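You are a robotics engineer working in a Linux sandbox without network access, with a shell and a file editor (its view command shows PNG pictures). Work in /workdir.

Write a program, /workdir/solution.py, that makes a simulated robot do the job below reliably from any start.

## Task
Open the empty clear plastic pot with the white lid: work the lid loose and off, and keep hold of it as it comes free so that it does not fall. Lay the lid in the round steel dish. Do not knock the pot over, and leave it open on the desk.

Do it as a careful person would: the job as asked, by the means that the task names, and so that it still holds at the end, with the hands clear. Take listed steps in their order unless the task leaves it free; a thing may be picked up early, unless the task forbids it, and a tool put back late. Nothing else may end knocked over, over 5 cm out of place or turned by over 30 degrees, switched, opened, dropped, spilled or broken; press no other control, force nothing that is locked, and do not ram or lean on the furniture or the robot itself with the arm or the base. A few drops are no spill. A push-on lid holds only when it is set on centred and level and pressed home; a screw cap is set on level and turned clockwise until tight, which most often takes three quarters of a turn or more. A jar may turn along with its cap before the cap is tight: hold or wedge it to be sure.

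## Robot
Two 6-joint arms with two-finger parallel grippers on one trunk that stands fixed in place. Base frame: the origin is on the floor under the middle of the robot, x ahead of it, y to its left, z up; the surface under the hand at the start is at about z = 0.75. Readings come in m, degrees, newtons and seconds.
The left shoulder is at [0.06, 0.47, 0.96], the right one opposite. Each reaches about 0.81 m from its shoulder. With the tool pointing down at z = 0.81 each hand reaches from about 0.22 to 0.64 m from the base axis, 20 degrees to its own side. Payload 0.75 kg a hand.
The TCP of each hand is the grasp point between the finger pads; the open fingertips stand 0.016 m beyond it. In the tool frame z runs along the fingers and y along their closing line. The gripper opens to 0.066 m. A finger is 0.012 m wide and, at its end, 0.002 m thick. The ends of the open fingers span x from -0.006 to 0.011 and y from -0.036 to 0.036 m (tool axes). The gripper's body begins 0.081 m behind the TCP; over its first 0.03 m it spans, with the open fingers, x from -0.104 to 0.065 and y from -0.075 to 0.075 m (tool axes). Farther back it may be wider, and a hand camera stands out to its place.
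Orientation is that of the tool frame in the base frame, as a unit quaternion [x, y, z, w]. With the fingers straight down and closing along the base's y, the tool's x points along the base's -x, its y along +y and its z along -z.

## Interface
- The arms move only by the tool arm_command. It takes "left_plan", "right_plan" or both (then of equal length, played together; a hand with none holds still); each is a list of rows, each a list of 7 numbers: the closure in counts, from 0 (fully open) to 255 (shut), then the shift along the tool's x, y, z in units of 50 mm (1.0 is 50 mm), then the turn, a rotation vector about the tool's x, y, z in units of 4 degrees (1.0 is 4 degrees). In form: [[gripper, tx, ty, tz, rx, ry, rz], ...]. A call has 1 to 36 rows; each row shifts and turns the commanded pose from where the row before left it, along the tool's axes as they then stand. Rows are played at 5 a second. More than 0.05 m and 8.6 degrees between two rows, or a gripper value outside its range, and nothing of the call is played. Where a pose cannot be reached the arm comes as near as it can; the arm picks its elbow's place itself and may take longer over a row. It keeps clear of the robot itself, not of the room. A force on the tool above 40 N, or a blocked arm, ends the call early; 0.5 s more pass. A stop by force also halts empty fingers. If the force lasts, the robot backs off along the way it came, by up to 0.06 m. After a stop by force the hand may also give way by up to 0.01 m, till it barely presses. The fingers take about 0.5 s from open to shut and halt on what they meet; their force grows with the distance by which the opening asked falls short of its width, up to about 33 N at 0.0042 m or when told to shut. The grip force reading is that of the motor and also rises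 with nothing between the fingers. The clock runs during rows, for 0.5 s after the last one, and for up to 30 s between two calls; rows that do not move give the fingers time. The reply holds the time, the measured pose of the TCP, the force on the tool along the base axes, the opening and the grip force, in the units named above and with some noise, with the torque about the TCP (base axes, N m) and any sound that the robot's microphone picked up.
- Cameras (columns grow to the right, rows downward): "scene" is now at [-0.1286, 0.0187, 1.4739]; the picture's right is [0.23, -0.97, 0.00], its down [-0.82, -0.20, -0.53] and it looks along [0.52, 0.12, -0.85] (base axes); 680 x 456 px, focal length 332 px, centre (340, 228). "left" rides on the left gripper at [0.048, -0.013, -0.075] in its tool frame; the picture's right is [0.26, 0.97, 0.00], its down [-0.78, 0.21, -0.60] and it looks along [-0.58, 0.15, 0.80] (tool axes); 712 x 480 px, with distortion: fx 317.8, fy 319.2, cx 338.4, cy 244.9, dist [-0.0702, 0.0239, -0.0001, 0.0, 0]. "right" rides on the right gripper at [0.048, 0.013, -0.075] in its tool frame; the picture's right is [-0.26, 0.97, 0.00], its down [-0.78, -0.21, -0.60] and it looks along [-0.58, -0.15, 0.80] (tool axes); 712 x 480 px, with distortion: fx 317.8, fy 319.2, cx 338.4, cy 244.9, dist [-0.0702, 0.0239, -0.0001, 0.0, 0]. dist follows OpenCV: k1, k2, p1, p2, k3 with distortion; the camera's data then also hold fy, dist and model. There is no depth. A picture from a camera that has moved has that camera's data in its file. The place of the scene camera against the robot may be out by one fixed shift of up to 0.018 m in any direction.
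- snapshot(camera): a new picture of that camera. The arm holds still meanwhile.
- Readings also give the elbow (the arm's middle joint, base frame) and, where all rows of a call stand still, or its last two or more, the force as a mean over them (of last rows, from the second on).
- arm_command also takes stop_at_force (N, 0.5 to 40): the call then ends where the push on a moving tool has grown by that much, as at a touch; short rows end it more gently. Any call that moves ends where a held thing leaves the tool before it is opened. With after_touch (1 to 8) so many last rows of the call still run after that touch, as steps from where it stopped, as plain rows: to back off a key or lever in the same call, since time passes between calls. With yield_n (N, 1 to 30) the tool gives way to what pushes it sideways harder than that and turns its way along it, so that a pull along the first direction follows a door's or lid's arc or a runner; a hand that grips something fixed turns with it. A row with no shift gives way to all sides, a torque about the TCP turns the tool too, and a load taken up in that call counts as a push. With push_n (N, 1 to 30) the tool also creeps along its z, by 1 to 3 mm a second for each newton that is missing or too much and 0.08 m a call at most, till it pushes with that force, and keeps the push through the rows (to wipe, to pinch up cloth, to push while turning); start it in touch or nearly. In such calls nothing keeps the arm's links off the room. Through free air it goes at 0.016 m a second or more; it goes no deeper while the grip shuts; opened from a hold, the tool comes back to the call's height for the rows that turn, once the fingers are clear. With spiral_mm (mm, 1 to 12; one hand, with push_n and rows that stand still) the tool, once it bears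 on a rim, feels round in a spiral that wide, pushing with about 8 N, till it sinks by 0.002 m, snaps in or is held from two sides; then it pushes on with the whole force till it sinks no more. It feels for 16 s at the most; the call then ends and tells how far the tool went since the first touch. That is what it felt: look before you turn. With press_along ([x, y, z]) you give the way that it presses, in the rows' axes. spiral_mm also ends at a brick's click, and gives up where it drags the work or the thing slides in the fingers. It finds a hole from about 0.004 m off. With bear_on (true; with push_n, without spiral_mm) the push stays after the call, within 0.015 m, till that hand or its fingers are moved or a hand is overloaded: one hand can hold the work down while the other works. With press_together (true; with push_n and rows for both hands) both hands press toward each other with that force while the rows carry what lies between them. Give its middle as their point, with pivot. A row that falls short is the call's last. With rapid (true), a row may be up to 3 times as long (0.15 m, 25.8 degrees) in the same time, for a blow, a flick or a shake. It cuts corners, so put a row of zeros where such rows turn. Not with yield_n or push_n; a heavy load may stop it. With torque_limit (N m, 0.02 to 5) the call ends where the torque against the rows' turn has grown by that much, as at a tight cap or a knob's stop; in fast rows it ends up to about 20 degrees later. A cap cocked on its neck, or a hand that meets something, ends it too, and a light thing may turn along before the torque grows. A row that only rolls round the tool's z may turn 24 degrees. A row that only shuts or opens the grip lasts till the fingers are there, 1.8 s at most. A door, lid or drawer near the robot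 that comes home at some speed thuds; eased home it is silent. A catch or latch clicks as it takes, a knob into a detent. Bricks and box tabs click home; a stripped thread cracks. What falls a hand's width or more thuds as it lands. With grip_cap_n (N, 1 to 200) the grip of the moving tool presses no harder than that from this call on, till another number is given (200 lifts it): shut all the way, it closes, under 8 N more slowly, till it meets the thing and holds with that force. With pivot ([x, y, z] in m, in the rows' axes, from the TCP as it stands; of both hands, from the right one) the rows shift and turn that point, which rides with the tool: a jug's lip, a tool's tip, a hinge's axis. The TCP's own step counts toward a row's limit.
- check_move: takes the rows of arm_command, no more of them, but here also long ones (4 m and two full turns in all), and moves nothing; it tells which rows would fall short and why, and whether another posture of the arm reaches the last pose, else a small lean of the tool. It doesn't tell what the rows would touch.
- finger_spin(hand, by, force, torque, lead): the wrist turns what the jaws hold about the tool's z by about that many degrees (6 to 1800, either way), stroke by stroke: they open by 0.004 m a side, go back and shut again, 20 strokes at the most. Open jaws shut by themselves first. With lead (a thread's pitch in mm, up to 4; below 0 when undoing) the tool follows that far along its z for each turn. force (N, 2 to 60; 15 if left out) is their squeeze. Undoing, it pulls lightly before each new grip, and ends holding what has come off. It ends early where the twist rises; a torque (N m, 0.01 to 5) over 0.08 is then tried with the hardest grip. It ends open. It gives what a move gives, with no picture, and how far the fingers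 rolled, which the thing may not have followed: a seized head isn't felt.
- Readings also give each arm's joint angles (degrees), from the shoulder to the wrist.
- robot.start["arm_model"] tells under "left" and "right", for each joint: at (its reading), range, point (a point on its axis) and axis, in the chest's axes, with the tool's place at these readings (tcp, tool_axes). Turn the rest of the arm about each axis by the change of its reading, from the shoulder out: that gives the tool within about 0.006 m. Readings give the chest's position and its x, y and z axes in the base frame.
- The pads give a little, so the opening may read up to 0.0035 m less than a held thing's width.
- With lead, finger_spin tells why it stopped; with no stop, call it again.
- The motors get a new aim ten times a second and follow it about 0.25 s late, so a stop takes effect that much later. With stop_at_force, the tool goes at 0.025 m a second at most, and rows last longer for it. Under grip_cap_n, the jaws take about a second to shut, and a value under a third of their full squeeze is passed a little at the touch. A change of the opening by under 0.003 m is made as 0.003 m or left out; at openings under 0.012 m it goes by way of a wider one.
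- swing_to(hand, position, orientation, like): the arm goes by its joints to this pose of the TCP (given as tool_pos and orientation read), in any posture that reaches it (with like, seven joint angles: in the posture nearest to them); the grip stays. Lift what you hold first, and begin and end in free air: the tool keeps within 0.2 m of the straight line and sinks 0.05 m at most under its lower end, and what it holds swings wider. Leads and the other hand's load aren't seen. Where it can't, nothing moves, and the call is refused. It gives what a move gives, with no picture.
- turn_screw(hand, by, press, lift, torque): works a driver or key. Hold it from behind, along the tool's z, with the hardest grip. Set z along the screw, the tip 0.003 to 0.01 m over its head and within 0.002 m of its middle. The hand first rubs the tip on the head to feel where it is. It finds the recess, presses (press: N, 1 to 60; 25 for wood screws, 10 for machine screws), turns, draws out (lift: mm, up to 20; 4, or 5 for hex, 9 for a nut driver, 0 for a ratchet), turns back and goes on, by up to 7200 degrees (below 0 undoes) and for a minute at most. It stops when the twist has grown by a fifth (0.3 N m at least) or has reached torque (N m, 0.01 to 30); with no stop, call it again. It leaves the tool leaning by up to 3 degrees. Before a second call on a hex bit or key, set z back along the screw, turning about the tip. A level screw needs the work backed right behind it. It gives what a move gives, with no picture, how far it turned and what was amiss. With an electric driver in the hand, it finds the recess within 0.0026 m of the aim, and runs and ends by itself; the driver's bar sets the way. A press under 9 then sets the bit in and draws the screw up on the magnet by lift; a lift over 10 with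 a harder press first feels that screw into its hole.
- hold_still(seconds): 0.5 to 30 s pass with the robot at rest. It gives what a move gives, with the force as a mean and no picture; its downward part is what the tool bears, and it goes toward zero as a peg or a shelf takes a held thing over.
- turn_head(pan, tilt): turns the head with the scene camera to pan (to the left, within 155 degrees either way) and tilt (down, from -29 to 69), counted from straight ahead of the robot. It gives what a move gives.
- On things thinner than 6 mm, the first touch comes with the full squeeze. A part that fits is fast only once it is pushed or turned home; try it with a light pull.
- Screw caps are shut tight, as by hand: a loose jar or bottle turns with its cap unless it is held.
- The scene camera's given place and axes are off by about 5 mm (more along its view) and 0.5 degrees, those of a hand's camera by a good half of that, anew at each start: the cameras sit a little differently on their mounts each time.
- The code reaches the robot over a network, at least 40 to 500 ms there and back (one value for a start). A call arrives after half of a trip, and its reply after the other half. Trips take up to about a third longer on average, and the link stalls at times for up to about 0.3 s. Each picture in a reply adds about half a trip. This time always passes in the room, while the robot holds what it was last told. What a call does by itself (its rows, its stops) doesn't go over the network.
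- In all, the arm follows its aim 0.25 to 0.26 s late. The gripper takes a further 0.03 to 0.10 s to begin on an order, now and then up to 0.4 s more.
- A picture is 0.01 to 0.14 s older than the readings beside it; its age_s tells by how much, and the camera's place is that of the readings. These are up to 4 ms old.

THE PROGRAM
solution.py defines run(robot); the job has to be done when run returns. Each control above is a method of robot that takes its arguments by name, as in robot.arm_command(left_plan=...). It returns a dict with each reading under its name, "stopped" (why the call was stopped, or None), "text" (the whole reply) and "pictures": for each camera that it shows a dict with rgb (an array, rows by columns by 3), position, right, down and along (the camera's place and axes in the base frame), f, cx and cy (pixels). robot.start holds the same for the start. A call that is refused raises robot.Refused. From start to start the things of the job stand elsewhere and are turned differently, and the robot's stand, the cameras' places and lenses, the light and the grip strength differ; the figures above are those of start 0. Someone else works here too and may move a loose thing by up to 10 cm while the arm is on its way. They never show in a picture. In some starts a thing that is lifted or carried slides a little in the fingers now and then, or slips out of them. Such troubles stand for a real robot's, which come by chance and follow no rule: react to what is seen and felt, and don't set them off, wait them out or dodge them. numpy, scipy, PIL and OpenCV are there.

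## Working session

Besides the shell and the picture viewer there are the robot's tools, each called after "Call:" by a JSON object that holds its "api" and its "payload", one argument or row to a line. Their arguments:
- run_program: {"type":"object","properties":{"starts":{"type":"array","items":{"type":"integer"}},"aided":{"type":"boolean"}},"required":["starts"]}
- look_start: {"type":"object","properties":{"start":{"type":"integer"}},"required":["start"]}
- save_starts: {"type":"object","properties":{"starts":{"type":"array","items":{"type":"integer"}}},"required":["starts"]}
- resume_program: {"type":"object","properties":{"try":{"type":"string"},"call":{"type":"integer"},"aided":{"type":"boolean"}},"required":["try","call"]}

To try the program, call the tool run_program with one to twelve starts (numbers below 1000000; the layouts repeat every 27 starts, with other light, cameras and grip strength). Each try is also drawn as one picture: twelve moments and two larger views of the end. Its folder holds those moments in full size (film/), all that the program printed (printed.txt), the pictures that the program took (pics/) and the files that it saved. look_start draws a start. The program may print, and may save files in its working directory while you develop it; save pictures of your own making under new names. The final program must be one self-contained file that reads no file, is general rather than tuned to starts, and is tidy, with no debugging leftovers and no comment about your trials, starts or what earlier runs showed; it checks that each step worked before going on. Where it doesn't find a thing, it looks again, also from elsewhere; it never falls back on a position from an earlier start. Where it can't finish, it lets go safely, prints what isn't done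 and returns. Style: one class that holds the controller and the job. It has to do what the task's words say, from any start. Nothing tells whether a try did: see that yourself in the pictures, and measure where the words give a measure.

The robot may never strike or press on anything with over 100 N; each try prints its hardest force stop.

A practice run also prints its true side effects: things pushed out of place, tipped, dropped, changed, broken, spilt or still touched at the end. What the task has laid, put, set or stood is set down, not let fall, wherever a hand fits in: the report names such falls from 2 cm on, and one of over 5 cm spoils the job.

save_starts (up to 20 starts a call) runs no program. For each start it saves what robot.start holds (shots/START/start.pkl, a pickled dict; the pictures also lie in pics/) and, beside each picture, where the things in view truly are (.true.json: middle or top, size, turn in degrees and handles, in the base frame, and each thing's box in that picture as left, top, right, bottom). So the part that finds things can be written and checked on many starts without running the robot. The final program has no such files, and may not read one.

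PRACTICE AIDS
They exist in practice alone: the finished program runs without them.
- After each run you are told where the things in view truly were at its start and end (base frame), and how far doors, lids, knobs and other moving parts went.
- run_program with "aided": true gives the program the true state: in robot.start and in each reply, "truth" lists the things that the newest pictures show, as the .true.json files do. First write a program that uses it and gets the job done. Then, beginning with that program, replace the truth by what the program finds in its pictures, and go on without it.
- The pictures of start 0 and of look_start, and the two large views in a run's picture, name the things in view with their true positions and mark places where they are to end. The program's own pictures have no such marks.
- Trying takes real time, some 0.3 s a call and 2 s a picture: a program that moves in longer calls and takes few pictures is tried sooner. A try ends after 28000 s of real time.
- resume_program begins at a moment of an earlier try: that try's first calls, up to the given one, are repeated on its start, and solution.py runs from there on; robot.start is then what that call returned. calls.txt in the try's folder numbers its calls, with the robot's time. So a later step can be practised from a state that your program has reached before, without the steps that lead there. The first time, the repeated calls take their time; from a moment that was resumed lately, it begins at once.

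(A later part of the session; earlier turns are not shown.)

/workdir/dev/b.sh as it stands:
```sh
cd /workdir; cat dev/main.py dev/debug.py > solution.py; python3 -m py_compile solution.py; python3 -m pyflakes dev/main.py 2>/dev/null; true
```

View /tmp/a.png

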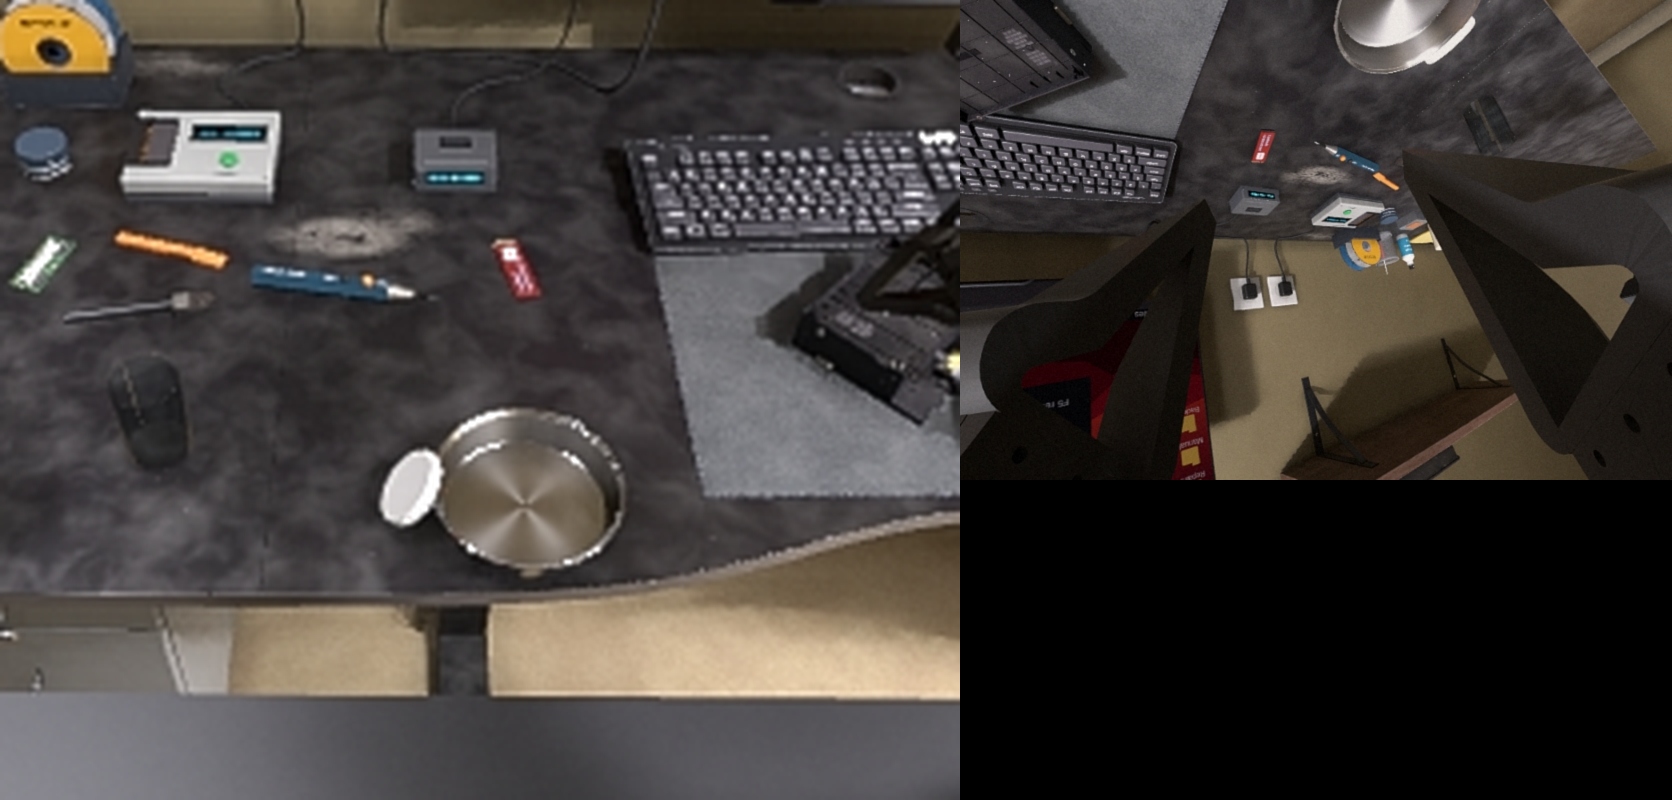

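```bash
cd /workdir; sh dev/b.sh; cp dev/main.py dev/main_v3.py; python3 -c "
import random; random.seed(5); print([random.randrange(1000000) for _ in range(12)])"
```

```text
[653159, 267853, 777820, 375951, 833820, 723985, 988230, 882388, 775839, 683704, 967127, 555787]
```

Call:
{"api": "run_program", "payload": {
  "starts": [653159,267853,777820,375951,833820,723985,988230,882388,775839,683704,967127,555787]
}}

```text
start 653159: the program ran to its end; ended at 115 s after 69 calls; force stops 0; side effects: none; picture: runs/015_start653159/film.png
truly, at the start (base frame, m): cotton bud pot middle [0.497, 0.164, 0.791], turned 48.0 degrees; dish top [0.482, -0.018, 0.764], turned -88.0 degrees; steel parts dish middle [0.482, -0.018, 0.771], turned -88.0 degrees; bud pot lid middle [0.497, 0.164, 0.831], turned 48.0 degrees; dust brush middle [0.592, 0.286, 0.755], turned -79.0 degrees; screwdriver bit middle [0.607, 0.023, 0.759], turned to 0.0 degrees (shut 0.0, open 360.0); tighten key middle [0.615, 0.076, 0.77], slid to -0.0 (shut 0.0, open 0.002); red solid state drive middle [0.65, -0.065, 0.753], turned 104.0 degrees; spare memory module middle [0.655, 0.39, 0.752], turned -109.0 degrees; electric screwdriver middle [0.621, 0.109, 0.759], turned -99.0 degrees; returned memory module middle [0.635, 0.455, 0.752], turned -76.0 degrees; paste spreader middle [0.675, 0.27, 0.754], turned -106.0 degrees; control key middle [0.685, -0.216, 0.77], slid to -0.0 (shut 0.0, open 0.003); menu key middle [0.687, -0.24, 0.77], slid to -0.0 (shut 0.0, open 0.003); short flex cable middle [0.421, -0.478, 0.84], turned to -0.0 degrees (shut -60.0, open 60.0); aerial lead middle [0.406, -0.48, 0.83], turned to -0.1 degrees (shut -60.0, open 60.0)
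truly, at the end (base frame, m): cotton bud pot middle [0.5, 0.163, 0.791], turned 48.0 degrees; dish top [0.482, -0.018, 0.764], turned -88.0 degrees; short flex cable middle [0.421, -0.478, 0.84], turned to -0.0 degrees (shut -60.0, open 60.0); dust brush middle [0.592, 0.286, 0.755], turned -79.0 degrees; upper memory module middle [0.435, -0.519, 0.846], turned -95.0 degrees; lower memory module middle [0.434, -0.529, 0.843], turned -95.0 degrees; spare memory module middle [0.655, 0.39, 0.752], turned -109.0 degrees; returned memory module middle [0.635, 0.455, 0.752], turned -76.0 degrees; power supply middle [0.553, -0.404, 0.775], turned -137.0 degrees; paste spreader middle [0.675, 0.27, 0.754], turned -106.0 degrees; mainboard middle [0.466, -0.55, 0.801], turned -95.0 degrees; electric screwdriver middle [0.621, 0.109, 0.759], turned -99.0 degrees; unscrew key middle [0.619, 0.097, 0.77], slid to -0.0 (shut 0.0, open 0.002); tighten key middle [0.615, 0.076, 0.77], slid to -0.0 (shut 0.0, open 0.002); bud pot lid middle [0.482, -0.026, 0.768], turned 15.0 degrees; steel parts dish middle [0.482, -0.018, 0.771], turned -88.0 degrees
truly, parts that move: screwdriver bit turns from 0 (shut) to 360 (open) degrees: 0 at the start, 0 to 0 on the way, 0 at the end; tighten key slides from 0 (shut) to 2 (open) mm: -0 at the start, -0 to -0 on the way, -0 at the end; control key slides from 0 (shut) to 3 (open) mm: -0 at the start, -0 to -0 on the way, -0 at the end; menu key slides from 0 (shut) to 3 (open) mm: -0 at the start, -0 to -0 on the way, -0 at the end; short flex cable turns from -60 (shut) to 60 (open) degrees: -0 at the start, -0 to -0 on the way, -0 at the end; aerial lead turns from -60 (shut) to 60 (open) degrees: -0.1 at the start, -0.1 to -0.1 on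 the way, -0.1 at the end; wide flex cable turns from -60 (shut) to 60 (open) degrees: 0 at the start, 0 to 0 on the way, 0 at the end; test key slides from 0 (shut) to 2 (open) mm: -0 at the start, -0 to -0 on the way, -0 at the end
Done: the lid lies in the dish and the pot stands open.

start 267853: the program ran to its end; ended at 140 s after 83 calls; force stops 3, the hardest at 40 N; side effects: bud pot is still touched; picture: runs/015_start267853/film.png
truly, at the start (base frame, m): cotton bud pot middle [0.363, 0.134, 0.791], turned -149.0 degrees; dish top [0.422, 0.0, 0.764], turned 90.0 degrees; bud pot lid middle [0.363, 0.134, 0.831], turned -149.0 degrees; steel parts dish middle [0.422, 0.0, 0.771], turned 90.0 degrees; dust brush middle [0.592, 0.286, 0.755], turned -79.0 degrees; screwdriver bit middle [0.607, 0.023, 0.759], turned to 0.0 degrees (shut 0.0, open 360.0); spare memory module middle [0.655, 0.39, 0.752], turned -109.0 degrees; returned memory module middle [0.635, 0.455, 0.752], turned -76.0 degrees; tighten key middle [0.615, 0.076, 0.77], slid to -0.0 (shut 0.0, open 0.002); paste spreader middle [0.675, 0.27, 0.754], turned -106.0 degrees; unscrew key middle [0.619, 0.097, 0.77], slid to -0.0 (shut 0.0, open 0.002); red solid state drive middle [0.65, -0.065, 0.753], turned 104.0 degrees; electric screwdriver middle [0.621, 0.109, 0.759], turned -99.0 degrees; control key middle [0.685, -0.216, 0.77], slid to -0.0 (shut 0.0, open 0.003)
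truly, at the end (base frame, m): cotton bud pot middle [0.387, 0.155, 0.807], turned -146.0 degrees; dish top [0.422, 0.0, 0.764], turned 90.0 degrees; bud pot lid middle [0.388, 0.155, 0.847], turned -146.0 degrees; steel parts dish middle [0.422, 0.0, 0.771], turned 90.0 degrees; electric screwdriver middle [0.621, 0.109, 0.759], turned -99.0 degrees; dust brush middle [0.592, 0.286, 0.755], turned -79.0 degrees; screwdriver bit middle [0.607, 0.023, 0.759], turned to 0.0 degrees (shut 0.0, open 360.0); upper memory module middle [0.435, -0.519, 0.846], turned -95.0 degrees; lower memory module middle [0.434, -0.529, 0.843], turned -95.0 degrees; paste spreader middle [0.675, 0.27, 0.754], turned -106.0 degrees; red solid state drive middle [0.65, -0.065, 0.753], turned 104.0 degrees; power supply middle [0.553, -0.404, 0.775], turned -137.0 degrees; mainboard middle [0.466, -0.55, 0.801], turned -95.0 degrees; spare memory module middle [0.655, 0.39, 0.752], turned -109.0 degrees; test key middle [0.773, 0.22, 0.786], slid to -0.0 (shut 0.0, open 0.002); returned memory module middle [0.635, 0.455, 0.752], turned -76.0 degrees
truly, parts that move: screwdriver bit turns from 0 (shut) to 360 (open) degrees: 0 at the start, 0 to 0 on the way, 0 at the end; tighten key slides from 0 (shut) to 2 (open) mm: -0 at the start, -0 to -0 on the way, -0 at the end; unscrew key slides from 0 (shut) to 2 (open) mm: -0 at the start, -0 to -0 on the way, -0 at the end; control key slides from 0 (shut) to 3 (open) mm: -0 at the start, -0 to -0 on the way, -0 at the end; short flex cable turns from -60 (shut) to 60 (open) degrees: -0 at the start, -0 to -0 on the way, -0 at the end; aerial lead turns from -60 (shut) to 60 (open) degrees: -0.1 at the start, -0.1 to -0.1 on the way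, -0.1 at the end; long flex cable turns from -60 (shut) to 60 (open) degrees: 0.1 at the start, 0.1 to 0.1 on the way, 0.1 at the end; test key slides from 0 (shut) to 2 (open) mm: -0 at the start, -0 to -0 on the way, -0 at the end
#29 STOPPED stopped in row 4 (right hand): the force on the tool passed its limit at 40 N (the readings are from after the stop) (hand on the other arm); the commanded pose is now the measured one
Setback: the right arm was stopped (stopped in row 4 (right hand): the force on the tool passed its limit at 40 N (the readings are from after the stop) (hand on the other arm); the commanded pose is now the measured one).
#42 STOPPED stopped in row 4 (right hand): the force on the tool passed its limit at 40 N (the readings are from after the stop) (hand on the other arm); the commanded pose is now the measured one
Setback: the right arm was stopped (stopped in row 4 (right hand): the force on the tool passed its limit at 40 N (the readings are from after the stop) (hand on the other arm); the commanded pose is now the measured one).
Setback: the left hand does not get to its place.
#62 STOPPED stopped in row 5 (right hand): the force on the tool passed its limit at 40 N (the readings are from after the stop) (hand on the other arm); the commanded pose is now the measured one
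Setback: the right arm was stopped (stopped in row 5 (right hand): the force on the tool passed its limit at 40 N (the readings are from after the stop) (hand on the other arm); the commanded pose is now the measured one).
Setback: the left hand does not get to its place.
Setback: the left hand does not get to its place.
Setback: the left hand does not get to its place.
Not done: the lid is not off.

start 777820: the program ran to its end; ended at 104 s after 69 calls; force stops 0; side effects: none; picture: runs/015_start777820/film.png
truly, at the start (base frame, m): cotton bud pot middle [0.454, 0.116, 0.791], turned 19.0 degrees; dish top [0.464, -0.091, 0.764], turned -167.0 degrees; bud pot lid middle [0.454, 0.116, 0.831], turned 19.0 degrees; steel parts dish middle [0.464, -0.091, 0.771], turned -167.0 degrees; screwdriver bit middle [0.657, -0.027, 0.759], turned to 0.0 degrees (shut 0.0, open 360.0); tighten key middle [0.665, 0.026, 0.77], slid to -0.0 (shut 0.0, open 0.002)
truly, at the end (base frame, m): cotton bud pot middle [0.456, 0.114, 0.791], turned 19.0 degrees; dish top [0.464, -0.091, 0.764], turned -167.0 degrees; dust brush middle [0.642, 0.236, 0.755], turned -79.0 degrees; returned memory module middle [0.685, 0.405, 0.752], turned -76.0 degrees; upper memory module middle [0.485, -0.569, 0.846], turned -95.0 degrees; bud pot lid middle [0.468, -0.101, 0.768], turned 5.0 degrees; spare memory module middle [0.705, 0.34, 0.752], turned -109.0 degrees; lower memory module middle [0.484, -0.579, 0.843], turned -95.0 degrees; steel parts dish middle [0.464, -0.091, 0.771], turned -167.0 degrees; paste spreader middle [0.725, 0.22, 0.754], turned -106.0 degrees; power supply middle [0.603, -0.454, 0.775], turned -137.0 degrees; mainboard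 middle [0.516, -0.6, 0.801], turned -95.0 degrees; electric screwdriver middle [0.671, 0.059, 0.759], turned -99.0 degrees; unscrew key middle [0.669, 0.047, 0.77], slid to -0.0 (shut 0.0, open 0.002)
truly, parts that move: screwdriver bit turns from 0 (shut) to 360 (open) degrees: 0 at the start, 0 to 0 on the way, 0 at the end; tighten key slides from 0 (shut) to 2 (open) mm: -0 at the start, -0 to -0 on the way, -0 at the end; long flex cable turns from -60 (shut) to 60 (open) degrees: 0.1 at the start, 0.1 to 0.1 on the way, 0.1 at the end; wide flex cable turns from -60 (shut) to 60 (open) degrees: 0 at the start, 0 to 0 on the way, 0 at the end; unscrew key slides from 0 (shut) to 2 (open) mm: -0 at the start, -0 to -0 on the way, -0 at the end; test key slides from 0 (shut) to 2 (open) mm: -0 at the start, -0 to -0 on the way, -0 at the end; control key slides from 0 (shut) to 3 (open) mm: -0 at the start, -0 to -0 on the way, -0 at the end; menu key slides from 0 (shut) to 3 (open) mm: -0 at the start, -0 to -0 on the way, -0 at the end
Done: the lid lies in the dish and the pot stands open.

start 375951: the program ran to its end; ended at 128 s after 65 calls; force stops 0; side effects: none; picture: runs/015_start375951/film.png
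truly, at the start (base frame, m): cotton bud pot middle [0.405, 0.09, 0.791], turned -69.0 degrees; dish top [0.364, -0.09, 0.764], turned 107.0 degrees; bud pot lid middle [0.405, 0.09, 0.831], turned -69.0 degrees; steel parts dish middle [0.364, -0.09, 0.771], turned 107.0 degrees; screwdriver bit middle [0.607, -0.077, 0.759], turned to 0.0 degrees (shut 0.0, open 360.0); tighten key middle [0.615, -0.024, 0.77], slid to -0.0 (shut 0.0, open 0.002); unscrew key middle [0.619, -0.003, 0.77], slid to -0.0 (shut 0.0, open 0.002); dust brush middle [0.592, 0.186, 0.755], turned -79.0 degrees; electric screwdriver middle [0.621, 0.009, 0.759], turned -99.0 degrees; red solid state drive middle [0.65, -0.165, 0.753], turned 104.0 degrees
truly, at the end (base frame, m): cotton bud pot middle [0.41, 0.089, 0.791], turned -69.0 degrees; dish top [0.364, -0.09, 0.764], turned 107.0 degrees; returned memory module middle [0.635, 0.355, 0.752], turned -76.0 degrees; dust brush middle [0.592, 0.186, 0.755], turned -79.0 degrees; bud pot lid middle [0.363, -0.094, 0.768], turned -74.0 degrees; steel parts dish middle [0.364, -0.09, 0.771], turned 107.0 degrees; spare memory module middle [0.655, 0.29, 0.752], turned -109.0 degrees; upper memory module middle [0.435, -0.619, 0.846], turned -95.0 degrees; power supply middle [0.553, -0.504, 0.775], turned -137.0 degrees; lower memory module middle [0.434, -0.629, 0.843], turned -95.0 degrees; paste spreader middle [0.675, 0.17, 0.754], turned -106.0 degrees; control key middle [0.685, -0.316, 0.77], slid to -0.0 (shut 0.0, open 0.003); menu key middle [0.687, -0.34, 0.77], slid to -0.0 (shut 0.0, open 0.003); red solid state drive middle [0.65, -0.165, 0.753], turned 104.0 degrees; alt key middle [0.688, -0.364, 0.77], slid to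 -0.0 (shut 0.0, open 0.003); mainboard middle [0.466, -0.65, 0.801], turned -95.0 degrees
truly, parts that move: screwdriver bit turns from 0 (shut) to 360 (open) degrees: 0 at the start, 0 to 0 on the way, 0 at the end; tighten key slides from 0 (shut) to 2 (open) mm: -0 at the start, -0 to -0 on the way, -0 at the end; unscrew key slides from 0 (shut) to 2 (open) mm: -0 at the start, -0 to -0 on the way, -0 at the end; short flex cable turns from -60 (shut) to 60 (open) degrees: -0 at the start, -0 to -0 on the way, -0 at the end; aerial lead turns from -60 (shut) to 60 (open) degrees: -0.1 at the start, -0.1 to -0.1 on the way, -0.1 at the end; upper rear memory clip turns from 0 (shut) to 10 (open) degrees: 0 at the start, 0 to 0 on the way, 0 at the end; control key slides from 0 (shut) to 3 (open) mm: -0 at the start, -0 to -0 on the way, -0 at the end; menu key slides from 0 (shut) to 3 (open) mm: -0 at the start, -0 to -0 on the way, -0 at the end
Done: the lid lies in the dish and the pot stands open.

start 833820: the program ran to its end; ended at 104 s after 65 calls; force stops 0; side effects: none; picture: runs/015_start833820/film.png
truly, at the start (base frame, m): cotton bud pot middle [0.545, 0.143, 0.791], turned 61.0 degrees; dish top [0.529, -0.061, 0.764], turned -62.0 degrees; steel parts dish middle [0.529, -0.061, 0.771], turned -62.0 degrees; bud pot lid middle [0.545, 0.143, 0.831], turned 61.0 degrees; screwdriver bit middle [0.657, -0.027, 0.759], turned to 0.0 degrees (shut 0.0, open 360.0); dust brush middle [0.642, 0.236, 0.755], turned -79.0 degrees; tighten key middle [0.665, 0.026, 0.77], slid to -0.0 (shut 0.0, open 0.002); unscrew key middle [0.669, 0.047, 0.77], slid to -0.0 (shut 0.0, open 0.002); red solid state drive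 middle [0.7, -0.115, 0.753], turned 104.0 degrees; electric screwdriver middle [0.671, 0.059, 0.759], turned -99.0 degrees
truly, at the end (base frame, m): cotton bud pot middle [0.548, 0.142, 0.791], turned 61.0 degrees; dish top [0.529, -0.061, 0.764], turned -62.0 degrees; dust brush middle [0.642, 0.236, 0.755], turned -79.0 degrees; upper memory module middle [0.485, -0.569, 0.846], turned -95.0 degrees; returned memory module middle [0.685, 0.405, 0.752], turned -76.0 degrees; lower memory module middle [0.484, -0.579, 0.843], turned -95.0 degrees; spare memory module middle [0.705, 0.34, 0.752], turned -109.0 degrees; bud pot lid middle [0.528, -0.066, 0.768], turned 28.0 degrees; power supply middle [0.603, -0.454, 0.775], turned -137.0 degrees; paste spreader middle [0.725, 0.22, 0.754], turned -106.0 degrees; steel parts dish middle [0.529, -0.061, 0.771], turned -62.0 degrees; mainboard middle [0.516, -0.6, 0.801], turned -95.0 degrees; wide flex cable middle [0.444, -0.658, 0.843], turned to 0.0 degrees (shut -60.0, open 60.0); electric screwdriver middle [0.671, 0.059, 0.759], turned -99.0 degrees; unscrew key middle [0.669, 0.047, 0.77], slid to -0.0 (shut 0.0, open 0.002)
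truly, parts that move: screwdriver bit turns from 0 (shut) to 360 (open) degrees: 0 at the start, 0 to 0 on the way, 0 at the end; tighten key slides from 0 (shut) to 2 (open) mm: -0 at the start, -0 to -0 on the way, -0 at the end; unscrew key slides from 0 (shut) to 2 (open) mm: -0 at the start, -0 to -0 on the way, -0 at the end; short flex cable turns from -60 (shut) to 60 (open) degrees: -0 at the start, -0 to -0 on the way, -0 at the end; aerial lead turns from -60 (shut) to 60 (open) degrees: -0.1 at the start, -0.1 to -0.1 on the way, -0.1 at the end; upper front memory clip turns from 0 (shut) to 10 (open) degrees: 0 at the start, 0 to 0 on the way, 0 at the end; lower front memory clip turns from 0 (shut) to 10 (open) degrees: 0 at the start, 0 to 0 on the way, 0 at the end; test key slides from 0 (shut) to 2 (open) mm: -0 at the start, -0 to -0 on the way, -0 at the end
Done: the lid lies in the dish and the pot stands open.

start 723985: the program ran to its end; ended at 99 s after 57 calls; force stops 0; side effects: none; picture: runs/015_start723985/film.png
truly, at the start (base frame, m): cotton bud pot middle [0.43, 0.062, 0.791], turned 168.0 degrees; dish top [0.354, -0.086, 0.764], turned 21.0 degrees; bud pot lid middle [0.43, 0.062, 0.831], turned 168.0 degrees; steel parts dish middle [0.354, -0.086, 0.771], turned 21.0 degrees; dust brush middle [0.542, 0.186, 0.755], turned -79.0 degrees; screwdriver bit middle [0.557, -0.077, 0.759], turned to 0.0 degrees (shut 0.0, open 360.0); tighten key middle [0.565, -0.024, 0.77], slid to -0.0 (shut 0.0, open 0.002); unscrew key middle [0.569, -0.003, 0.77], slid to -0.0 (shut 0.0, open 0.002); electric screwdriver middle [0.571, 0.009, 0.759], turned -99.0 degrees
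truly, at the end (base frame, m): cotton bud pot middle [0.435, 0.056, 0.791], turned 169.0 degrees; dish top [0.354, -0.086, 0.764], turned 21.0 degrees; returned memory module middle [0.585, 0.355, 0.752], turned -76.0 degrees; spare memory module middle [0.605, 0.29, 0.752], turned -109.0 degrees; dust brush middle [0.542, 0.186, 0.755], turned -79.0 degrees; bud pot lid middle [0.355, -0.084, 0.768], turned -173.0 degrees; paste spreader middle [0.625, 0.17, 0.754], turned -106.0 degrees; steel parts dish middle [0.354, -0.086, 0.771], turned 21.0 degrees; power supply middle [0.503, -0.504, 0.775], turned -137.0 degrees; upper memory module middle [0.385, -0.619, 0.846], turned -95.0 degrees; lower memory module middle [0.384, -0.629, 0.843], turned -95.0 degrees; control key middle [0.635, -0.316, 0.77], slid to -0.0 (shut 0.0, open 0.003); menu key middle [0.637, -0.34, 0.77], slid to -0.0 (shut 0.0, open 0.003); paste pot lid middle [0.76, 0.32, 0.773], turned -90.0 degrees; alt key middle [0.638, -0.364, 0.77], slid to -0.0 (shut 0.0, open 0.003); red solid state drive middle [0.6, -0.165, 0.753], turned 104.0 degrees
truly, parts that move: screwdriver bit turns from 0 (shut) to 360 (open) degrees: 0 at the start, 0 to 0 on the way, 0 at the end; tighten key slides from 0 (shut) to 2 (open) mm: -0 at the start, -0 to -0 on the way, -0 at the end; unscrew key slides from 0 (shut) to 2 (open) mm: -0 at the start, -0 to -0 on the way, -0 at the end; short flex cable turns from -60 (shut) to 60 (open) degrees: -0 at the start, -0 to -0 on the way, -0 at the end; aerial lead turns from -60 (shut) to 60 (open) degrees: -0.1 at the start, -0.1 to -0.1 on the way, -0.1 at the end; upper front memory clip turns from 0 (shut) to 10 (open) degrees: 0 at the start, 0 to 0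 on the way, 0 at the end; lower front memory clip turns from 0 (shut) to 10 (open) degrees: 0 at the start, 0 to 0 on the way, 0 at the end; upper rear memory clip turns from 0 (shut) to 10 (open) degrees: 0 at the start, 0 to 0 on the way, 0 at the end
Done: the lid lies in the dish and the pot stands open.

start 988230: the program ran to its end; ended at 100 s after 65 calls; force stops 0; side effects: none; picture: runs/015_start988230/film.png
truly, at the start (base frame, m): cotton bud pot middle [0.405, 0.09, 0.791], turned -69.0 degrees; dish top [0.364, -0.09, 0.764], turned 107.0 degrees; bud pot lid middle [0.405, 0.09, 0.831], turned -69.0 degrees; dust brush middle [0.592, 0.186, 0.755], turned -79.0 degrees; steel parts dish middle [0.364, -0.09, 0.771], turned 107.0 degrees; unscrew key middle [0.619, -0.003, 0.77], slid to -0.0 (shut 0.0, open 0.002); electric screwdriver middle [0.621, 0.009, 0.759], turned -99.0 degrees; tighten key middle [0.615, -0.024, 0.77], slid to -0.0 (shut 0.0, open 0.002); paste spreader middle [0.675, 0.17, 0.754], turned -106.0 degrees; spare memory module middle [0.655, 0.29, 0.752], turned -109.0 degrees; returned memory module middle [0.635, 0.355, 0.752], turned -76.0 degrees; screwdriver bit middle [0.607, -0.077, 0.759], turned to 0.0 degrees (shut 0.0, open 360.0); test key middle [0.773, 0.12, 0.786], slid to -0.0 (shut 0.0, open 0.002)
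truly, at the end (base frame, m): cotton bud pot middle [0.409, 0.087, 0.791], turned -69.0 degrees; dish top [0.364, -0.09, 0.764], turned 107.0 degrees; returned memory module middle [0.635, 0.355, 0.752], turned -76.0 degrees; dust brush middle [0.592, 0.186, 0.755], turned -79.0 degrees; bud pot lid middle [0.361, -0.096, 0.768], turned -75.0 degrees; spare memory module middle [0.655, 0.29, 0.752], turned -109.0 degrees; steel parts dish middle [0.364, -0.09, 0.771], turned 107.0 degrees; upper memory module middle [0.435, -0.619, 0.846], turned -95.0 degrees; power supply middle [0.553, -0.504, 0.775], turned -137.0 degrees; lower memory module middle [0.434, -0.629, 0.843], turned -95.0 degrees; paste spreader middle [0.675, 0.17, 0.754], turned -106.0 degrees; control key middle [0.685, -0.316, 0.77], slid to -0.0 (shut 0.0, open 0.003); menu key middle [0.687, -0.34, 0.77], slid to -0.0 (shut 0.0, open 0.003); red solid state drive middle [0.65, -0.165, 0.753], turned 104.0 degrees; alt key middle [0.688, -0.364, 0.77], slid to -0.0 (shut 0.0, open 0.003); mainboard middle [0.466, -0.65, 0.801], turned -95.0 degrees
truly, parts that move: unscrew key slides from 0 (shut) to 2 (open) mm: -0 at the start, -0 to -0 on the way, -0 at the end; tighten key slides from 0 (shut) to 2 (open) mm: -0 at the start, -0 to -0 on the way, -0 at the end; screwdriver bit turns from 0 (shut) to 360 (open) degrees: 0 at the start, 0 to 0 on the way, 0 at the end; test key slides from 0 (shut) to 2 (open) mm: -0 at the start, -0 to -0 on the way, -0 at the end; short flex cable turns from -60 (shut) to 60 (open) degrees: -0 at the start, -0 to -0 on the way, -0 at the end; aerial lead turns from -60 (shut) to 60 (open) degrees: -0.1 at the start, -0.1 to -0.1 on the way, -0.1 at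 the end; upper front memory clip turns from 0 (shut) to 10 (open) degrees: 0 at the start, 0 to 0 on the way, 0 at the end; lower front memory clip turns from 0 (shut) to 10 (open) degrees: 0 at the start, 0 to 0 on the way, 0 at the end
Done: the lid lies in the dish and the pot stands open.

start 882388: the program ran to its end; ended at 87 s after 57 calls; force stops 0; side effects: none; picture: runs/015_start882388/film.png
truly, at the start (base frame, m): cotton bud pot middle [0.424, 0.022, 0.791], turned 53.0 degrees; dish top [0.477, -0.154, 0.764], turned -145.0 degrees; bud pot lid middle [0.424, 0.022, 0.831], turned 53.0 degrees; dust brush middle [0.592, 0.186, 0.755], turned -79.0 degrees; steel parts dish middle [0.477, -0.154, 0.771], turned -145.0 degrees; unscrew key middle [0.619, -0.003, 0.77], slid to -0.0 (shut 0.0, open 0.002); electric screwdriver middle [0.621, 0.009, 0.759], turned -99.0 degrees; tighten key middle [0.615, -0.024, 0.77], slid to -0.0 (shut 0.0, open 0.002); screwdriver bit middle [0.607, -0.077, 0.759], turned to 0.0 degrees (shut 0.0, open 360.0); paste spreader middle [0.675, 0.17, 0.754], turned -106.0 degrees; spare memory module middle [0.655, 0.29, 0.752], turned -109.0 degrees; returned memory module middle [0.635, 0.355, 0.752], turned -76.0 degrees
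truly, at the end (base frame, m): cotton bud pot middle [0.429, 0.019, 0.791], turned 54.0 degrees; dish top [0.477, -0.154, 0.764], turned -145.0 degrees; bud pot lid middle [0.479, -0.156, 0.768], turned 54.0 degrees; returned memory module middle [0.635, 0.355, 0.752], turned -76.0 degrees; steel parts dish middle [0.477, -0.154, 0.771], turned -145.0 degrees; dust brush middle [0.592, 0.186, 0.755], turned -79.0 degrees; spare memory module middle [0.655, 0.29, 0.752], turned -109.0 degrees; upper memory module middle [0.435, -0.619, 0.846], turned -95.0 degrees; power supply middle [0.553, -0.504, 0.775], turned -137.0 degrees; lower memory module middle [0.434, -0.629, 0.843], turned -95.0 degrees; paste spreader middle [0.675, 0.17, 0.754], turned -106.0 degrees; control key middle [0.685, -0.316, 0.77], slid to -0.0 (shut 0.0, open 0.003); menu key middle [0.687, -0.34, 0.77], slid to -0.0 (shut 0.0, open 0.003); alt key middle [0.688, -0.364, 0.77], slid to -0.0 (shut 0.0, open 0.003); red solid state drive middle [0.65, -0.165, 0.753], turned 104.0 degrees; mainboard middle [0.466, -0.65, 0.801], turned -95.0 degrees
truly, parts that move: unscrew key slides from 0 (shut) to 2 (open) mm: -0 at the start, -0 to -0 on the way, -0 at the end; tighten key slides from 0 (shut) to 2 (open) mm: -0 at the start, -0 to -0 on the way, -0 at the end; screwdriver bit turns from 0 (shut) to 360 (open) degrees: 0 at the start, 0 to 0 on the way, 0 at the end; short flex cable turns from -60 (shut) to 60 (open) degrees: -0 at the start, -0 to -0 on the way, -0 at the end; aerial lead turns from -60 (shut) to 60 (open) degrees: -0.1 at the start, -0.1 to -0.1 on the way, -0.1 at the end; upper front memory clip turns from 0 (shut) to 10 (open) degrees: 0 at the start, 0 to 0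 on the way, 0 at the end; lower front memory clip turns from 0 (shut) to 10 (open) degrees: 0 at the start, 0 to 0 on the way, 0 at the end; brass cooler screw turns from 0 (shut) to 1080 (open) degrees: 0 at the start, 0 to 0 on the way, 0 at the end
Done: the lid lies in the dish and the pot stands open.

start 775839: the program ran to its end; ended at 112 s after 67 calls; force stops 0; side effects: none; picture: runs/015_start775839/film.png
truly, at the start (base frame, m): cotton bud pot middle [0.409, 0.184, 0.791], turned -82.0 degrees; dish top [0.462, -0.087, 0.764], turned 59.0 degrees; steel parts dish middle [0.462, -0.087, 0.771], turned 59.0 degrees; bud pot lid middle [0.409, 0.184, 0.831], turned -82.0 degrees; screwdriver bit middle [0.607, -0.027, 0.759], turned to 0.0 degrees (shut 0.0, open 360.0); tighten key middle [0.615, 0.026, 0.77], slid to -0.0 (shut 0.0, open 0.002); unscrew key middle [0.619, 0.047, 0.77], slid to -0.0 (shut 0.0, open 0.002); electric screwdriver middle [0.621, 0.059, 0.759], turned -99.0 degrees; red solid state drive middle [0.65, -0.115, 0.753], turned 104.0 degrees; dust brush middle [0.592, 0.236, 0.755], turned -79.0 degrees; returned memory module middle [0.635, 0.405, 0.752], turned -76.0 degrees; spare memory module middle [0.655, 0.34, 0.752], turned -109.0 degrees; paste spreader middle [0.675, 0.22, 0.754], turned -106.0 degrees
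truly, at the end (base frame, m): cotton bud pot middle [0.413, 0.18, 0.791], turned -82.0 degrees; dish top [0.462, -0.087, 0.764], turned 59.0 degrees; dust brush middle [0.592, 0.236, 0.755], turned -79.0 degrees; returned memory module middle [0.635, 0.405, 0.752], turned -76.0 degrees; spare memory module middle [0.655, 0.34, 0.752], turned -109.0 degrees; upper memory module middle [0.435, -0.569, 0.846], turned -95.0 degrees; lower memory module middle [0.434, -0.579, 0.843], turned -95.0 degrees; bud pot lid middle [0.457, -0.09, 0.768], turned -104.0 degrees; steel parts dish middle [0.462, -0.087, 0.771], turned 59.0 degrees; power supply middle [0.553, -0.454, 0.775], turned -137.0 degrees; paste spreader middle [0.675, 0.22, 0.754], turned -106.0 degrees; mainboard middle [0.466, -0.6, 0.801], turned -95.0 degrees; wide flex cable middle [0.394, -0.658, 0.843], turned to 0.0 degrees (shut -60.0, open 60.0); electric screwdriver middle [0.621, 0.059, 0.759], turned -99.0 degrees; unscrew key middle [0.619, 0.047, 0.77], slid to -0.0 (shut 0.0, open 0.002); menu key middle [0.687, -0.29, 0.77], slid to -0.0 (shut 0.0, open 0.003)
truly, parts that move: screwdriver bit turns from 0 (shut) to 360 (open) degrees: 0 at the start, 0 to 0 on the way, 0 at the end; tighten key slides from 0 (shut) to 2 (open) mm: -0 at the start, -0 to -0 on the way, -0 at the end; unscrew key slides from 0 (shut) to 2 (open) mm: -0 at the start, -0 to -0 on the way, -0 at the end; aerial lead turns from -60 (shut) to 60 (open) degrees: -0.1 at the start, -0.1 to -0.1 on the way, -0.1 at the end; menu key slides from 0 (shut) to 3 (open) mm: -0 at the start, -0 to -0 on the way, -0 at the end; control key slides from 0 (shut) to 3 (open) mm: -0 at the start, -0 to -0 on the way, -0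 at the end; alt key slides from 0 (shut) to 3 (open) mm: -0 at the start, -0 to -0 on the way, -0 at the end; space key slides from 0 (shut) to 3 (open) mm: -0 at the start, -0 to -0 on the way, -0 at the end
Done: the lid lies in the dish and the pot stands open.

start 683704: the program ran to its end; ended at 100 s after 58 calls; force stops 0; side effects: none; picture: runs/015_start683704/film.png
truly, at the start (base frame, m): cotton bud pot middle [0.451, 0.032, 0.791], turned 80.0 degrees; dish top [0.407, -0.172, 0.764], turned 91.0 degrees; bud pot lid middle [0.451, 0.032, 0.831], turned 80.0 degrees; steel parts dish middle [0.407, -0.172, 0.771], turned 91.0 degrees; dust brush middle [0.592, 0.186, 0.755], turned -79.0 degrees; unscrew key middle [0.619, -0.003, 0.77], slid to -0.0 (shut 0.0, open 0.002); tighten key middle [0.615, -0.024, 0.77], slid to -0.0 (shut 0.0, open 0.002); electric screwdriver middle [0.621, 0.009, 0.759], turned -99.0 degrees; screwdriver bit middle [0.607, -0.077, 0.759], turned to 0.0 degrees (shut 0.0, open 360.0); paste spreader middle [0.675, 0.17, 0.754], turned -106.0 degrees
truly, at the end (base frame, m): cotton bud pot middle [0.455, 0.029, 0.791], turned 80.0 degrees; dish top [0.407, -0.172, 0.764], turned 91.0 degrees; bud pot lid middle [0.404, -0.172, 0.768], turned 83.0 degrees; steel parts dish middle [0.407, -0.172, 0.771], turned 91.0 degrees; returned memory module middle [0.635, 0.355, 0.752], turned -76.0 degrees; dust brush middle [0.592, 0.186, 0.755], turned -79.0 degrees; spare memory module middle [0.655, 0.29, 0.752], turned -109.0 degrees; upper memory module middle [0.435, -0.619, 0.846], turned -95.0 degrees; power supply middle [0.553, -0.504, 0.775], turned -137.0 degrees; paste spreader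 middle [0.675, 0.17, 0.754], turned -106.0 degrees; lower memory module middle [0.434, -0.629, 0.843], turned -95.0 degrees; control key middle [0.685, -0.316, 0.77], slid to -0.0 (shut 0.0, open 0.003); menu key middle [0.687, -0.34, 0.77], slid to -0.0 (shut 0.0, open 0.003); red solid state drive middle [0.65, -0.165, 0.753], turned 104.0 degrees; alt key middle [0.688, -0.364, 0.77], slid to -0.0 (shut 0.0, open 0.003); mainboard middle [0.466, -0.65, 0.801], turned -95.0 degrees
truly, parts that move: unscrew key slides from 0 (shut) to 2 (open) mm: -0 at the start, -0 to -0 on the way, -0 at the end; tighten key slides from 0 (shut) to 2 (open) mm: -0 at the start, -0 to -0 on the way, -0 at the end; screwdriver bit turns from 0 (shut) to 360 (open) degrees: 0 at the start, 0 to 0 on the way, 0 at the end; short flex cable turns from -60 (shut) to 60 (open) degrees: -0 at the start, -0 to -0 on the way, -0 at the end; aerial lead turns from -60 (shut) to 60 (open) degrees: -0.1 at the start, -0.1 to -0.1 on the way, -0.1 at the end; upper front memory clip turns from 0 (shut) to 10 (open) degrees: 0 at the start, 0 to 0 on the way, 0 at the end; lower front memory clip turns from 0 (shut) to 10 (open) degrees: 0 at the start, 0 to 0 on the way, 0 at the end; brass cooler screw turns from 0 (shut) to 1080 (open) degrees: 0 at the start, 0 to 0 on the way, 0 at the end
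Done: the lid lies in the dish and the pot stands open.

start 967127: the program ran to its end; ended at 102 s after 64 calls; force stops 0; side effects: none; picture: runs/015_start967127/film.png
truly, at the start (base frame, m): cotton bud pot middle [0.513, 0.148, 0.791], turned 91.0 degrees; dish top [0.479, -0.152, 0.764], turned 160.0 degrees; steel parts dish middle [0.479, -0.152, 0.771], turned 160.0 degrees; bud pot lid middle [0.513, 0.148, 0.831], turned 91.0 degrees; screwdriver bit middle [0.657, -0.077, 0.759], turned to 0.0 degrees (shut 0.0, open 360.0); tighten key middle [0.665, -0.024, 0.77], slid to -0.0 (shut 0.0, open 0.002)
truly, at the end (base frame, m): cotton bud pot middle [0.515, 0.147, 0.791], turned 91.0 degrees; dish top [0.479, -0.152, 0.764], turned 160.0 degrees; bud pot lid middle [0.479, -0.156, 0.768], turned 65.0 degrees; steel parts dish middle [0.479, -0.152, 0.771], turned 160.0 degrees; returned memory module middle [0.685, 0.355, 0.752], turned -76.0 degrees; dust brush middle [0.642, 0.186, 0.755], turned -79.0 degrees; short flex cable middle [0.471, -0.578, 0.84], turned to -0.0 degrees (shut -60.0, open 60.0); spare memory module middle [0.705, 0.29, 0.752], turned -109.0 degrees; upper memory module middle [0.485, -0.619, 0.846], turned -95.0 degrees; lower memory module middle [0.484, -0.629, 0.843], turned -95.0 degrees; paste spreader middle [0.725, 0.17, 0.754], turned -106.0 degrees; power supply middle [0.603, -0.504, 0.775], turned -137.0 degrees; long flex cable middle [0.418, -0.682, 0.833], turned to 0.1 degrees (shut -60.0, open 60.0); mainboard middle [0.516, -0.65, 0.801], turned -95.0 degrees
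truly, parts that move: screwdriver bit turns from 0 (shut) to 360 (open) degrees: 0 at the start, 0 to 0 on the way, 0 at the end; tighten key slides from 0 (shut) to 2 (open) mm: -0 at the start, -0 to -0 on the way, -0 at the end; short flex cable turns from -60 (shut) to 60 (open) degrees: -0 at the start, -0 to -0 on the way, -0 at the end; aerial lead turns from -60 (shut) to 60 (open) degrees: -0.1 at the start, -0.1 to -0.1 on the way, -0.1 at the end; upper front memory clip turns from 0 (shut) to 10 (open) degrees: 0 at the start, 0 to 0 on the way, 0 at the end; lower front memory clip turns from 0 (shut) to 10 (open) degrees: 0 at the start, 0 to 0 on the way, 0 at the end; brass cooler screw turns from 0 (shut) to 1080 (open) degrees: 0 at the start, 0 to 0 on the way, 0 at the end; copper cooler screw turns from 0 (shut) to 1080 (open) degrees: 0 at the start, 0 to 0 on the way, 0 at the end
Done: the lid lies in the dish and the pot stands open.

start 555787: the program ran to its end; ended at 113 s after 64 calls; force stops 0; side effects: none; picture: runs/015_start555787/film.png
truly, at the start (base frame, m): cotton bud pot middle [0.361, 0.209, 0.791], turned -48.0 degrees; dish top [0.373, -0.037, 0.764], turned 33.0 degrees; bud pot lid middle [0.361, 0.209, 0.831], turned -48.0 degrees; steel parts dish middle [0.373, -0.037, 0.771], turned 33.0 degrees; dust brush middle [0.542, 0.286, 0.755], turned -79.0 degrees; screwdriver bit middle [0.557, 0.023, 0.759], turned to 0.0 degrees (shut 0.0, open 360.0); tighten key middle [0.565, 0.076, 0.77], slid to -0.0 (shut 0.0, open 0.002); unscrew key middle [0.569, 0.097, 0.77], slid to -0.0 (shut 0.0, open 0.002); returned memory module middle [0.585, 0.455, 0.752], turned -76.0 degrees; spare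 memory module middle [0.605, 0.39, 0.752], turned -109.0 degrees; electric screwdriver middle [0.571, 0.109, 0.759], turned -99.0 degrees; red solid state drive middle [0.6, -0.065, 0.753], turned 104.0 degrees; paste spreader middle [0.625, 0.27, 0.754], turned -106.0 degrees
truly, at the end (base frame, m): cotton bud pot middle [0.366, 0.209, 0.791], turned -50.0 degrees; dish top [0.373, -0.037, 0.764], turned 33.0 degrees; dust brush middle [0.542, 0.286, 0.755], turned -79.0 degrees; spare memory module middle [0.605, 0.39, 0.752], turned -109.0 degrees; upper memory module middle [0.385, -0.519, 0.846], turned -95.0 degrees; returned memory module middle [0.585, 0.455, 0.752], turned -76.0 degrees; lower memory module middle [0.384, -0.529, 0.843], turned -95.0 degrees; paste spreader middle [0.625, 0.27, 0.754], turned -106.0 degrees; power supply middle [0.503, -0.404, 0.775], turned -137.0 degrees; mainboard middle [0.416, -0.55, 0.801], turned -95.0 degrees; electric screwdriver middle [0.571, 0.109, 0.759], turned -99.0 degrees; unscrew key middle [0.569, 0.097, 0.77], slid to -0.0 (shut 0.0, open 0.002); tighten key middle [0.565, 0.076, 0.77], slid to -0.0 (shut 0.0, open 0.002); test key middle [0.723, 0.22, 0.786], slid to -0.0 (shut 0.0, open 0.002); bud pot lid middle [0.379, -0.043, 0.768], turned -64.0 degrees; steel parts dish middle [0.373, -0.037, 0.771], turned 33.0 degrees
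truly, parts that move: screwdriver bit turns from 0 (shut) to 360 (open) degrees: 0 at the start, 0 to 0 on the way, 0 at the end; tighten key slides from 0 (shut) to 2 (open) mm: -0 at the start, -0 to -0 on the way, -0 at the end; unscrew key slides from 0 (shut) to 2 (open) mm: -0 at the start, -0 to -0 on the way, -0 at the end; short flex cable turns from -60 (shut) to 60 (open) degrees: -0 at the start, -0 to -0 on the way, -0 at the end; aerial lead turns from -60 (shut) to 60 (open) degrees: -0.1 at the start, -0.1 to -0.1 on the way, -0.1 at the end; upper rear memory clip turns from 0 (shut) to 10 (open) degrees: 0 at the start, 0 to 0 on the way, 0 at the end; long flex cable turns from -60 (shut) to 60 (open) degrees: 0.1 at the start, 0.1 to 0.1 on the way, 0.1 at the end; wide flex cable turns from -60 (shut) to 60 (open) degrees: 0 at the start, 0 to 0 on the way, 0 at the end
Done: the lid lies in the dish and the pot stands open.
```

```bash
cd /workdir; cat dev/lg.sh; cut -c1-210 runs/015_start267853/log.txt | sed -n 1,75p
```

```text
# lg.sh run from to
grep -v ' look ' /workdir/runs/$1/log.txt | sed 's/dish\[.*//; s/ op / /; s/ b-*[0-9]* F \[[^]]*\]//; s/  */ /g; s/move //; s/0\.\([0-9][0-9][0-9]\)/.\1/g; s/,//g' | sed -n "${2:-1},${3:-999}p" | cut -c1-170
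#1 4.0 move right [ 0.3588 -0.3018  1.0366] miss [-1.2 -1.8  6.6] lag [-0.23  0.77 -0.22] b51 F [11.  6.  1.] op 0.0661 0.0661 
#4 look scene 
    spot_lid [0.3765 0.1345 0.8305] 0.69
#5 look scene 
    spot_dish [ 0.435 -0.002  0.792] 0.62
    plan -95.0 [0.3765 0.1345 0.8305] -95.0 75.0 50.0
#6 13.9 move left [0.3855 0.2483 0.9127] miss [-1.  -0.8 -2.8] lag [-0.07  0.17  0.6 ] b-62 F [-10.   2.   2.] op 0.0661 0.0661 
#7 look scene 
    spot_lid [0.3765 0.1345 0.8305] 0.69
#8 look left [-0.8 -2.8  0.4]
    fit [0.3598 0.1117 0.8228] up [ 1.9 -6.7] share 0.92 in tool [-11.3 -12.6 164.7]
#9 17.5 move left [0.3681 0.1759 0.8815] miss [0.4 0.7 1.2] lag [-0.21  0.04  0.44] b-57 F [-4.  4.  6.] op 0.0661 0.0661 
#10 look left [-0.8 -2.8  0.4]
    fit [0.3596 0.1151 0.8266] up [ 1.7 -7.5] share 0.75 in tool [14.8 -0.7 81. ]
#11 20.3 move left [0.3635 0.1778 0.7975] miss [-0.4 -1.4 -0.1] lag [-0.02  0.17  0.21] b-55 F [-9.  3.  8.] op 0.0661 0.0661 
#12 look scene 
    spot_lid [0.3766 0.1345 0.8305] 0.69
#13 look left [-0.8 -2.8  0.4]
    fit [0.3643 0.1266 0.8318] up [3.3 0.8] share 0.76 in tool [-56.4   3.7  24.6]
#14 22.9 move left [0.363  0.1518 0.7938] miss [-1.8  0.5 -0.1] lag [-0.18  0.04  0.61] b-53 F [-8.  5.  7.] op 0.0661 0.0661 
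#15 look scene 
    spot_lid [0.3766 0.1344 0.8305] 0.69
#16 look left [-0.8 -2.8  0.4]
    fit [0.358  0.1242 0.8304] up [-2.1 -6.9] share 0.35 in tool [-45.8  -3.7   4.1]
#17 26.3 move left [0.3614 0.1192 0.7884] miss [-0.5 -0.5 -1.4] lag [-0.1   0.31  0.6 ] b-51 F [-7.  6.  8.] op 0.0661 0.0661 
#18 28.2 GRIP left 255 [0.3618, 0.1188, 0.7873] 0.0505 19.3 
#19 look scene 
    spot_lid [0.3792 0.1343 0.8305] 0.69
#20 look scene 
    spot_dish [ 0.436 -0.002  0.792] 0.62
    plan -95.0 [0.3792 0.1343 0.8305] -95.0 75.0 50.0
#21 34.6 move right [0.3648 0.0733 0.929 ] miss [ 1.9 -0.3  5.4] lag [-0.11 -0.76  0.41] b34 F [-11. -16.  -2.] op 0.0505 0.0661 
#22 look right [-6.  -0.4  5.2]
    fit [0.3635 0.1358 0.8277] up [-1.1  1.9] share 0.79 in tool [ 19.5  19.1 115.8]
#23 37.4 move right [0.3522 0.1001 0.871 ] miss [-0.7 -0.6 -0.8] lag [ 0.02 -0.79  0.48] b30 F [ -8. -16.   2.] op 0.0505 0.0661 
#24 look right [-6.  -0.4  5.2]
    fit [0.3617 0.1377 0.8292] up [-1.1  1.5] share 0.96 in tool [-4.7  1.8 56.8]
#25 40.0 move right [0.3532 0.1114 0.8376] miss [-1.2  0.4 -0.2] lag [-0.02 -0.68  0.23] b28 F [ -9. -14.   4.] op 0.0505 0.0661 
#26 look right [-6.  -0.4  5.2]
    fit [0.3607 0.1391 0.8293] up [-1.2  1.1] share 0.80 in tool [-17.1  -0.1  24.4]
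#27 43.1 move right [0.3645 0.1324 0.8386] miss [ 4.7 -4.1  1.3] lag [-0.48 -1.04  0.54] b31 F [ -7. -16.   9.] op 0.0505 0.0658 
#28 look right [-6.  -0.4  5.2]
    fit [0.3655 0.1433 0.8297] up [-1.3  1.3] share 0.90 in tool [-2.8  2.1 13.6]
#29 STOPPED stopped in row 4 (right hand): the force on the tool passed its limit at 40 N (the readings are from after the stop) (hand on the other arm); the commanded pose is now the measured one
TROUBLE the right arm was stopped (stopped in row 4 (right hand): the force on the tool passed its limit at 40 N (the readings are from after the stop) (hand on the other arm); the commanded pose is now the mea
#30 47.5 move right [0.3678 0.1361 0.9441] miss [-0.1 -0.3  4.1] lag [-0.03  1.22  1.54] b45 F [ 0.  1. -9.] op 0.0505 0.0661 
#31 52.2 move right [ 0.3554 -0.3045  1.0314] miss [-4.6 -4.5  1.4] lag [-0.95  0.07  0.42] b52 F [10.  7.  1.] op 0.0505 0.0661 
#32 look scene 
    spot_lid [0.387  0.1409 0.8305] 0.69
#33 look scene 
    spot_dish [ 0.435 -0.002  0.792] 0.61
    plan -75.17790504600214 [0.387  0.1309 0.8305] -100.0 70.0 50.0
#34 58.8 move right [0.3668 0.0858 0.9302] miss [1.3 3.9 6.6] lag [-0.17 -1.04  0.55] b33 F [-10. -17.  -1.] op 0.0505 0.0661 
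#35 look right [-6.  -0.4  5.2]
    fit [0.3709 0.1434 0.829 ] up [-1.3  1.6] share 0.69 in tool [ 24.1  17.  112.7]
#36 61.5 move right [0.3561 0.1087 0.8733] miss [-0.8 -0.3  0.6] lag [-0.01 -1.16  0.57] b30 F [ -7. -18.   3.] op 0.0505 0.0661 
#37 look right [-6.  -0.4  5.2]
    fit [0.3693 0.1455 0.8303] up [-1.1  1.3] share 0.97 in tool [-3.6  1.8 58. ]
#38 64.0 move right [0.3587 0.1192 0.8373] miss [-0.9 -0.3 -1.5] lag [-0.   -1.01  0.39] b28 F [ -9. -16.   4.] op 0.0505 0.0661 
#39 look right [-6.  -0.4  5.2]
    fit [0.368  0.1464 0.8303] up [-1.2  0.9] share 0.86 in tool [-18.1   0.6  23.5]
#40 67.2 move right [0.3718 0.1425 0.8413] miss [ 4.9 -1.4  2.9] lag [-0.44 -1.08  0.01] b32 F [-11. -26.   7.] op 0.0505 0.0658 
#41 look right [-6.  -0.4  5.2]
    fit [0.3736 0.1515 0.8302] up [-1.2  1.2] share 0.92 in tool [ 0.1  1.8 14.3]
#42 STOPPED stopped in row 4 (right hand): the force on the tool passed its limit at 40 N (the readings are from after the stop) (hand on the other arm); the commanded pose is now the measured one
TROUBLE the right arm was stopped (stopped in row 4 (right hand): the force on the tool passed its limit at 40 N (the readings are from after the stop) (hand on the other arm); the commanded pose is now the mea
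#43 71.6 move right [0.3753 0.1457 0.9309] miss [-0.2 -0.8 -9.1] lag [-0.11  1.55  0.95] b46 F [ 0.  2. -9.] op 0.0505 0.0661 
#44 76.5 move right [ 0.3559 -0.3038  1.0328] miss [-4.1 -3.8  2.8] lag [-0.92  0.2   0.5 ] b51 F [12.  6.  1.] op 0.0505 0.0661 
#45 look scene 
    spot_lid [0.3939 0.1492 0.8305] 0.69
#46 look scene 
    spot_dish [ 0.436 -0.002  0.792] 0.61
    plan -73.85167187851143 [0.3939 0.1292 0.8305] -100.0 70.0 50.0
#47 79.6 move left [0.3744 0.1344 0.8004] miss [-2.6  1.   0.1] lag [-2.53  1.74  0.15] b-50 F [ 10.  -5. -12.] op 0.0505 0.0661 
#48 81.3 move left [0.3891 0.1231 0.8047] miss [12.1  9.7  4.4] lag [-2.52 -0.43  0.67] b-52 F [-10.   6.   6.] op 0.0505 0.0661 
```

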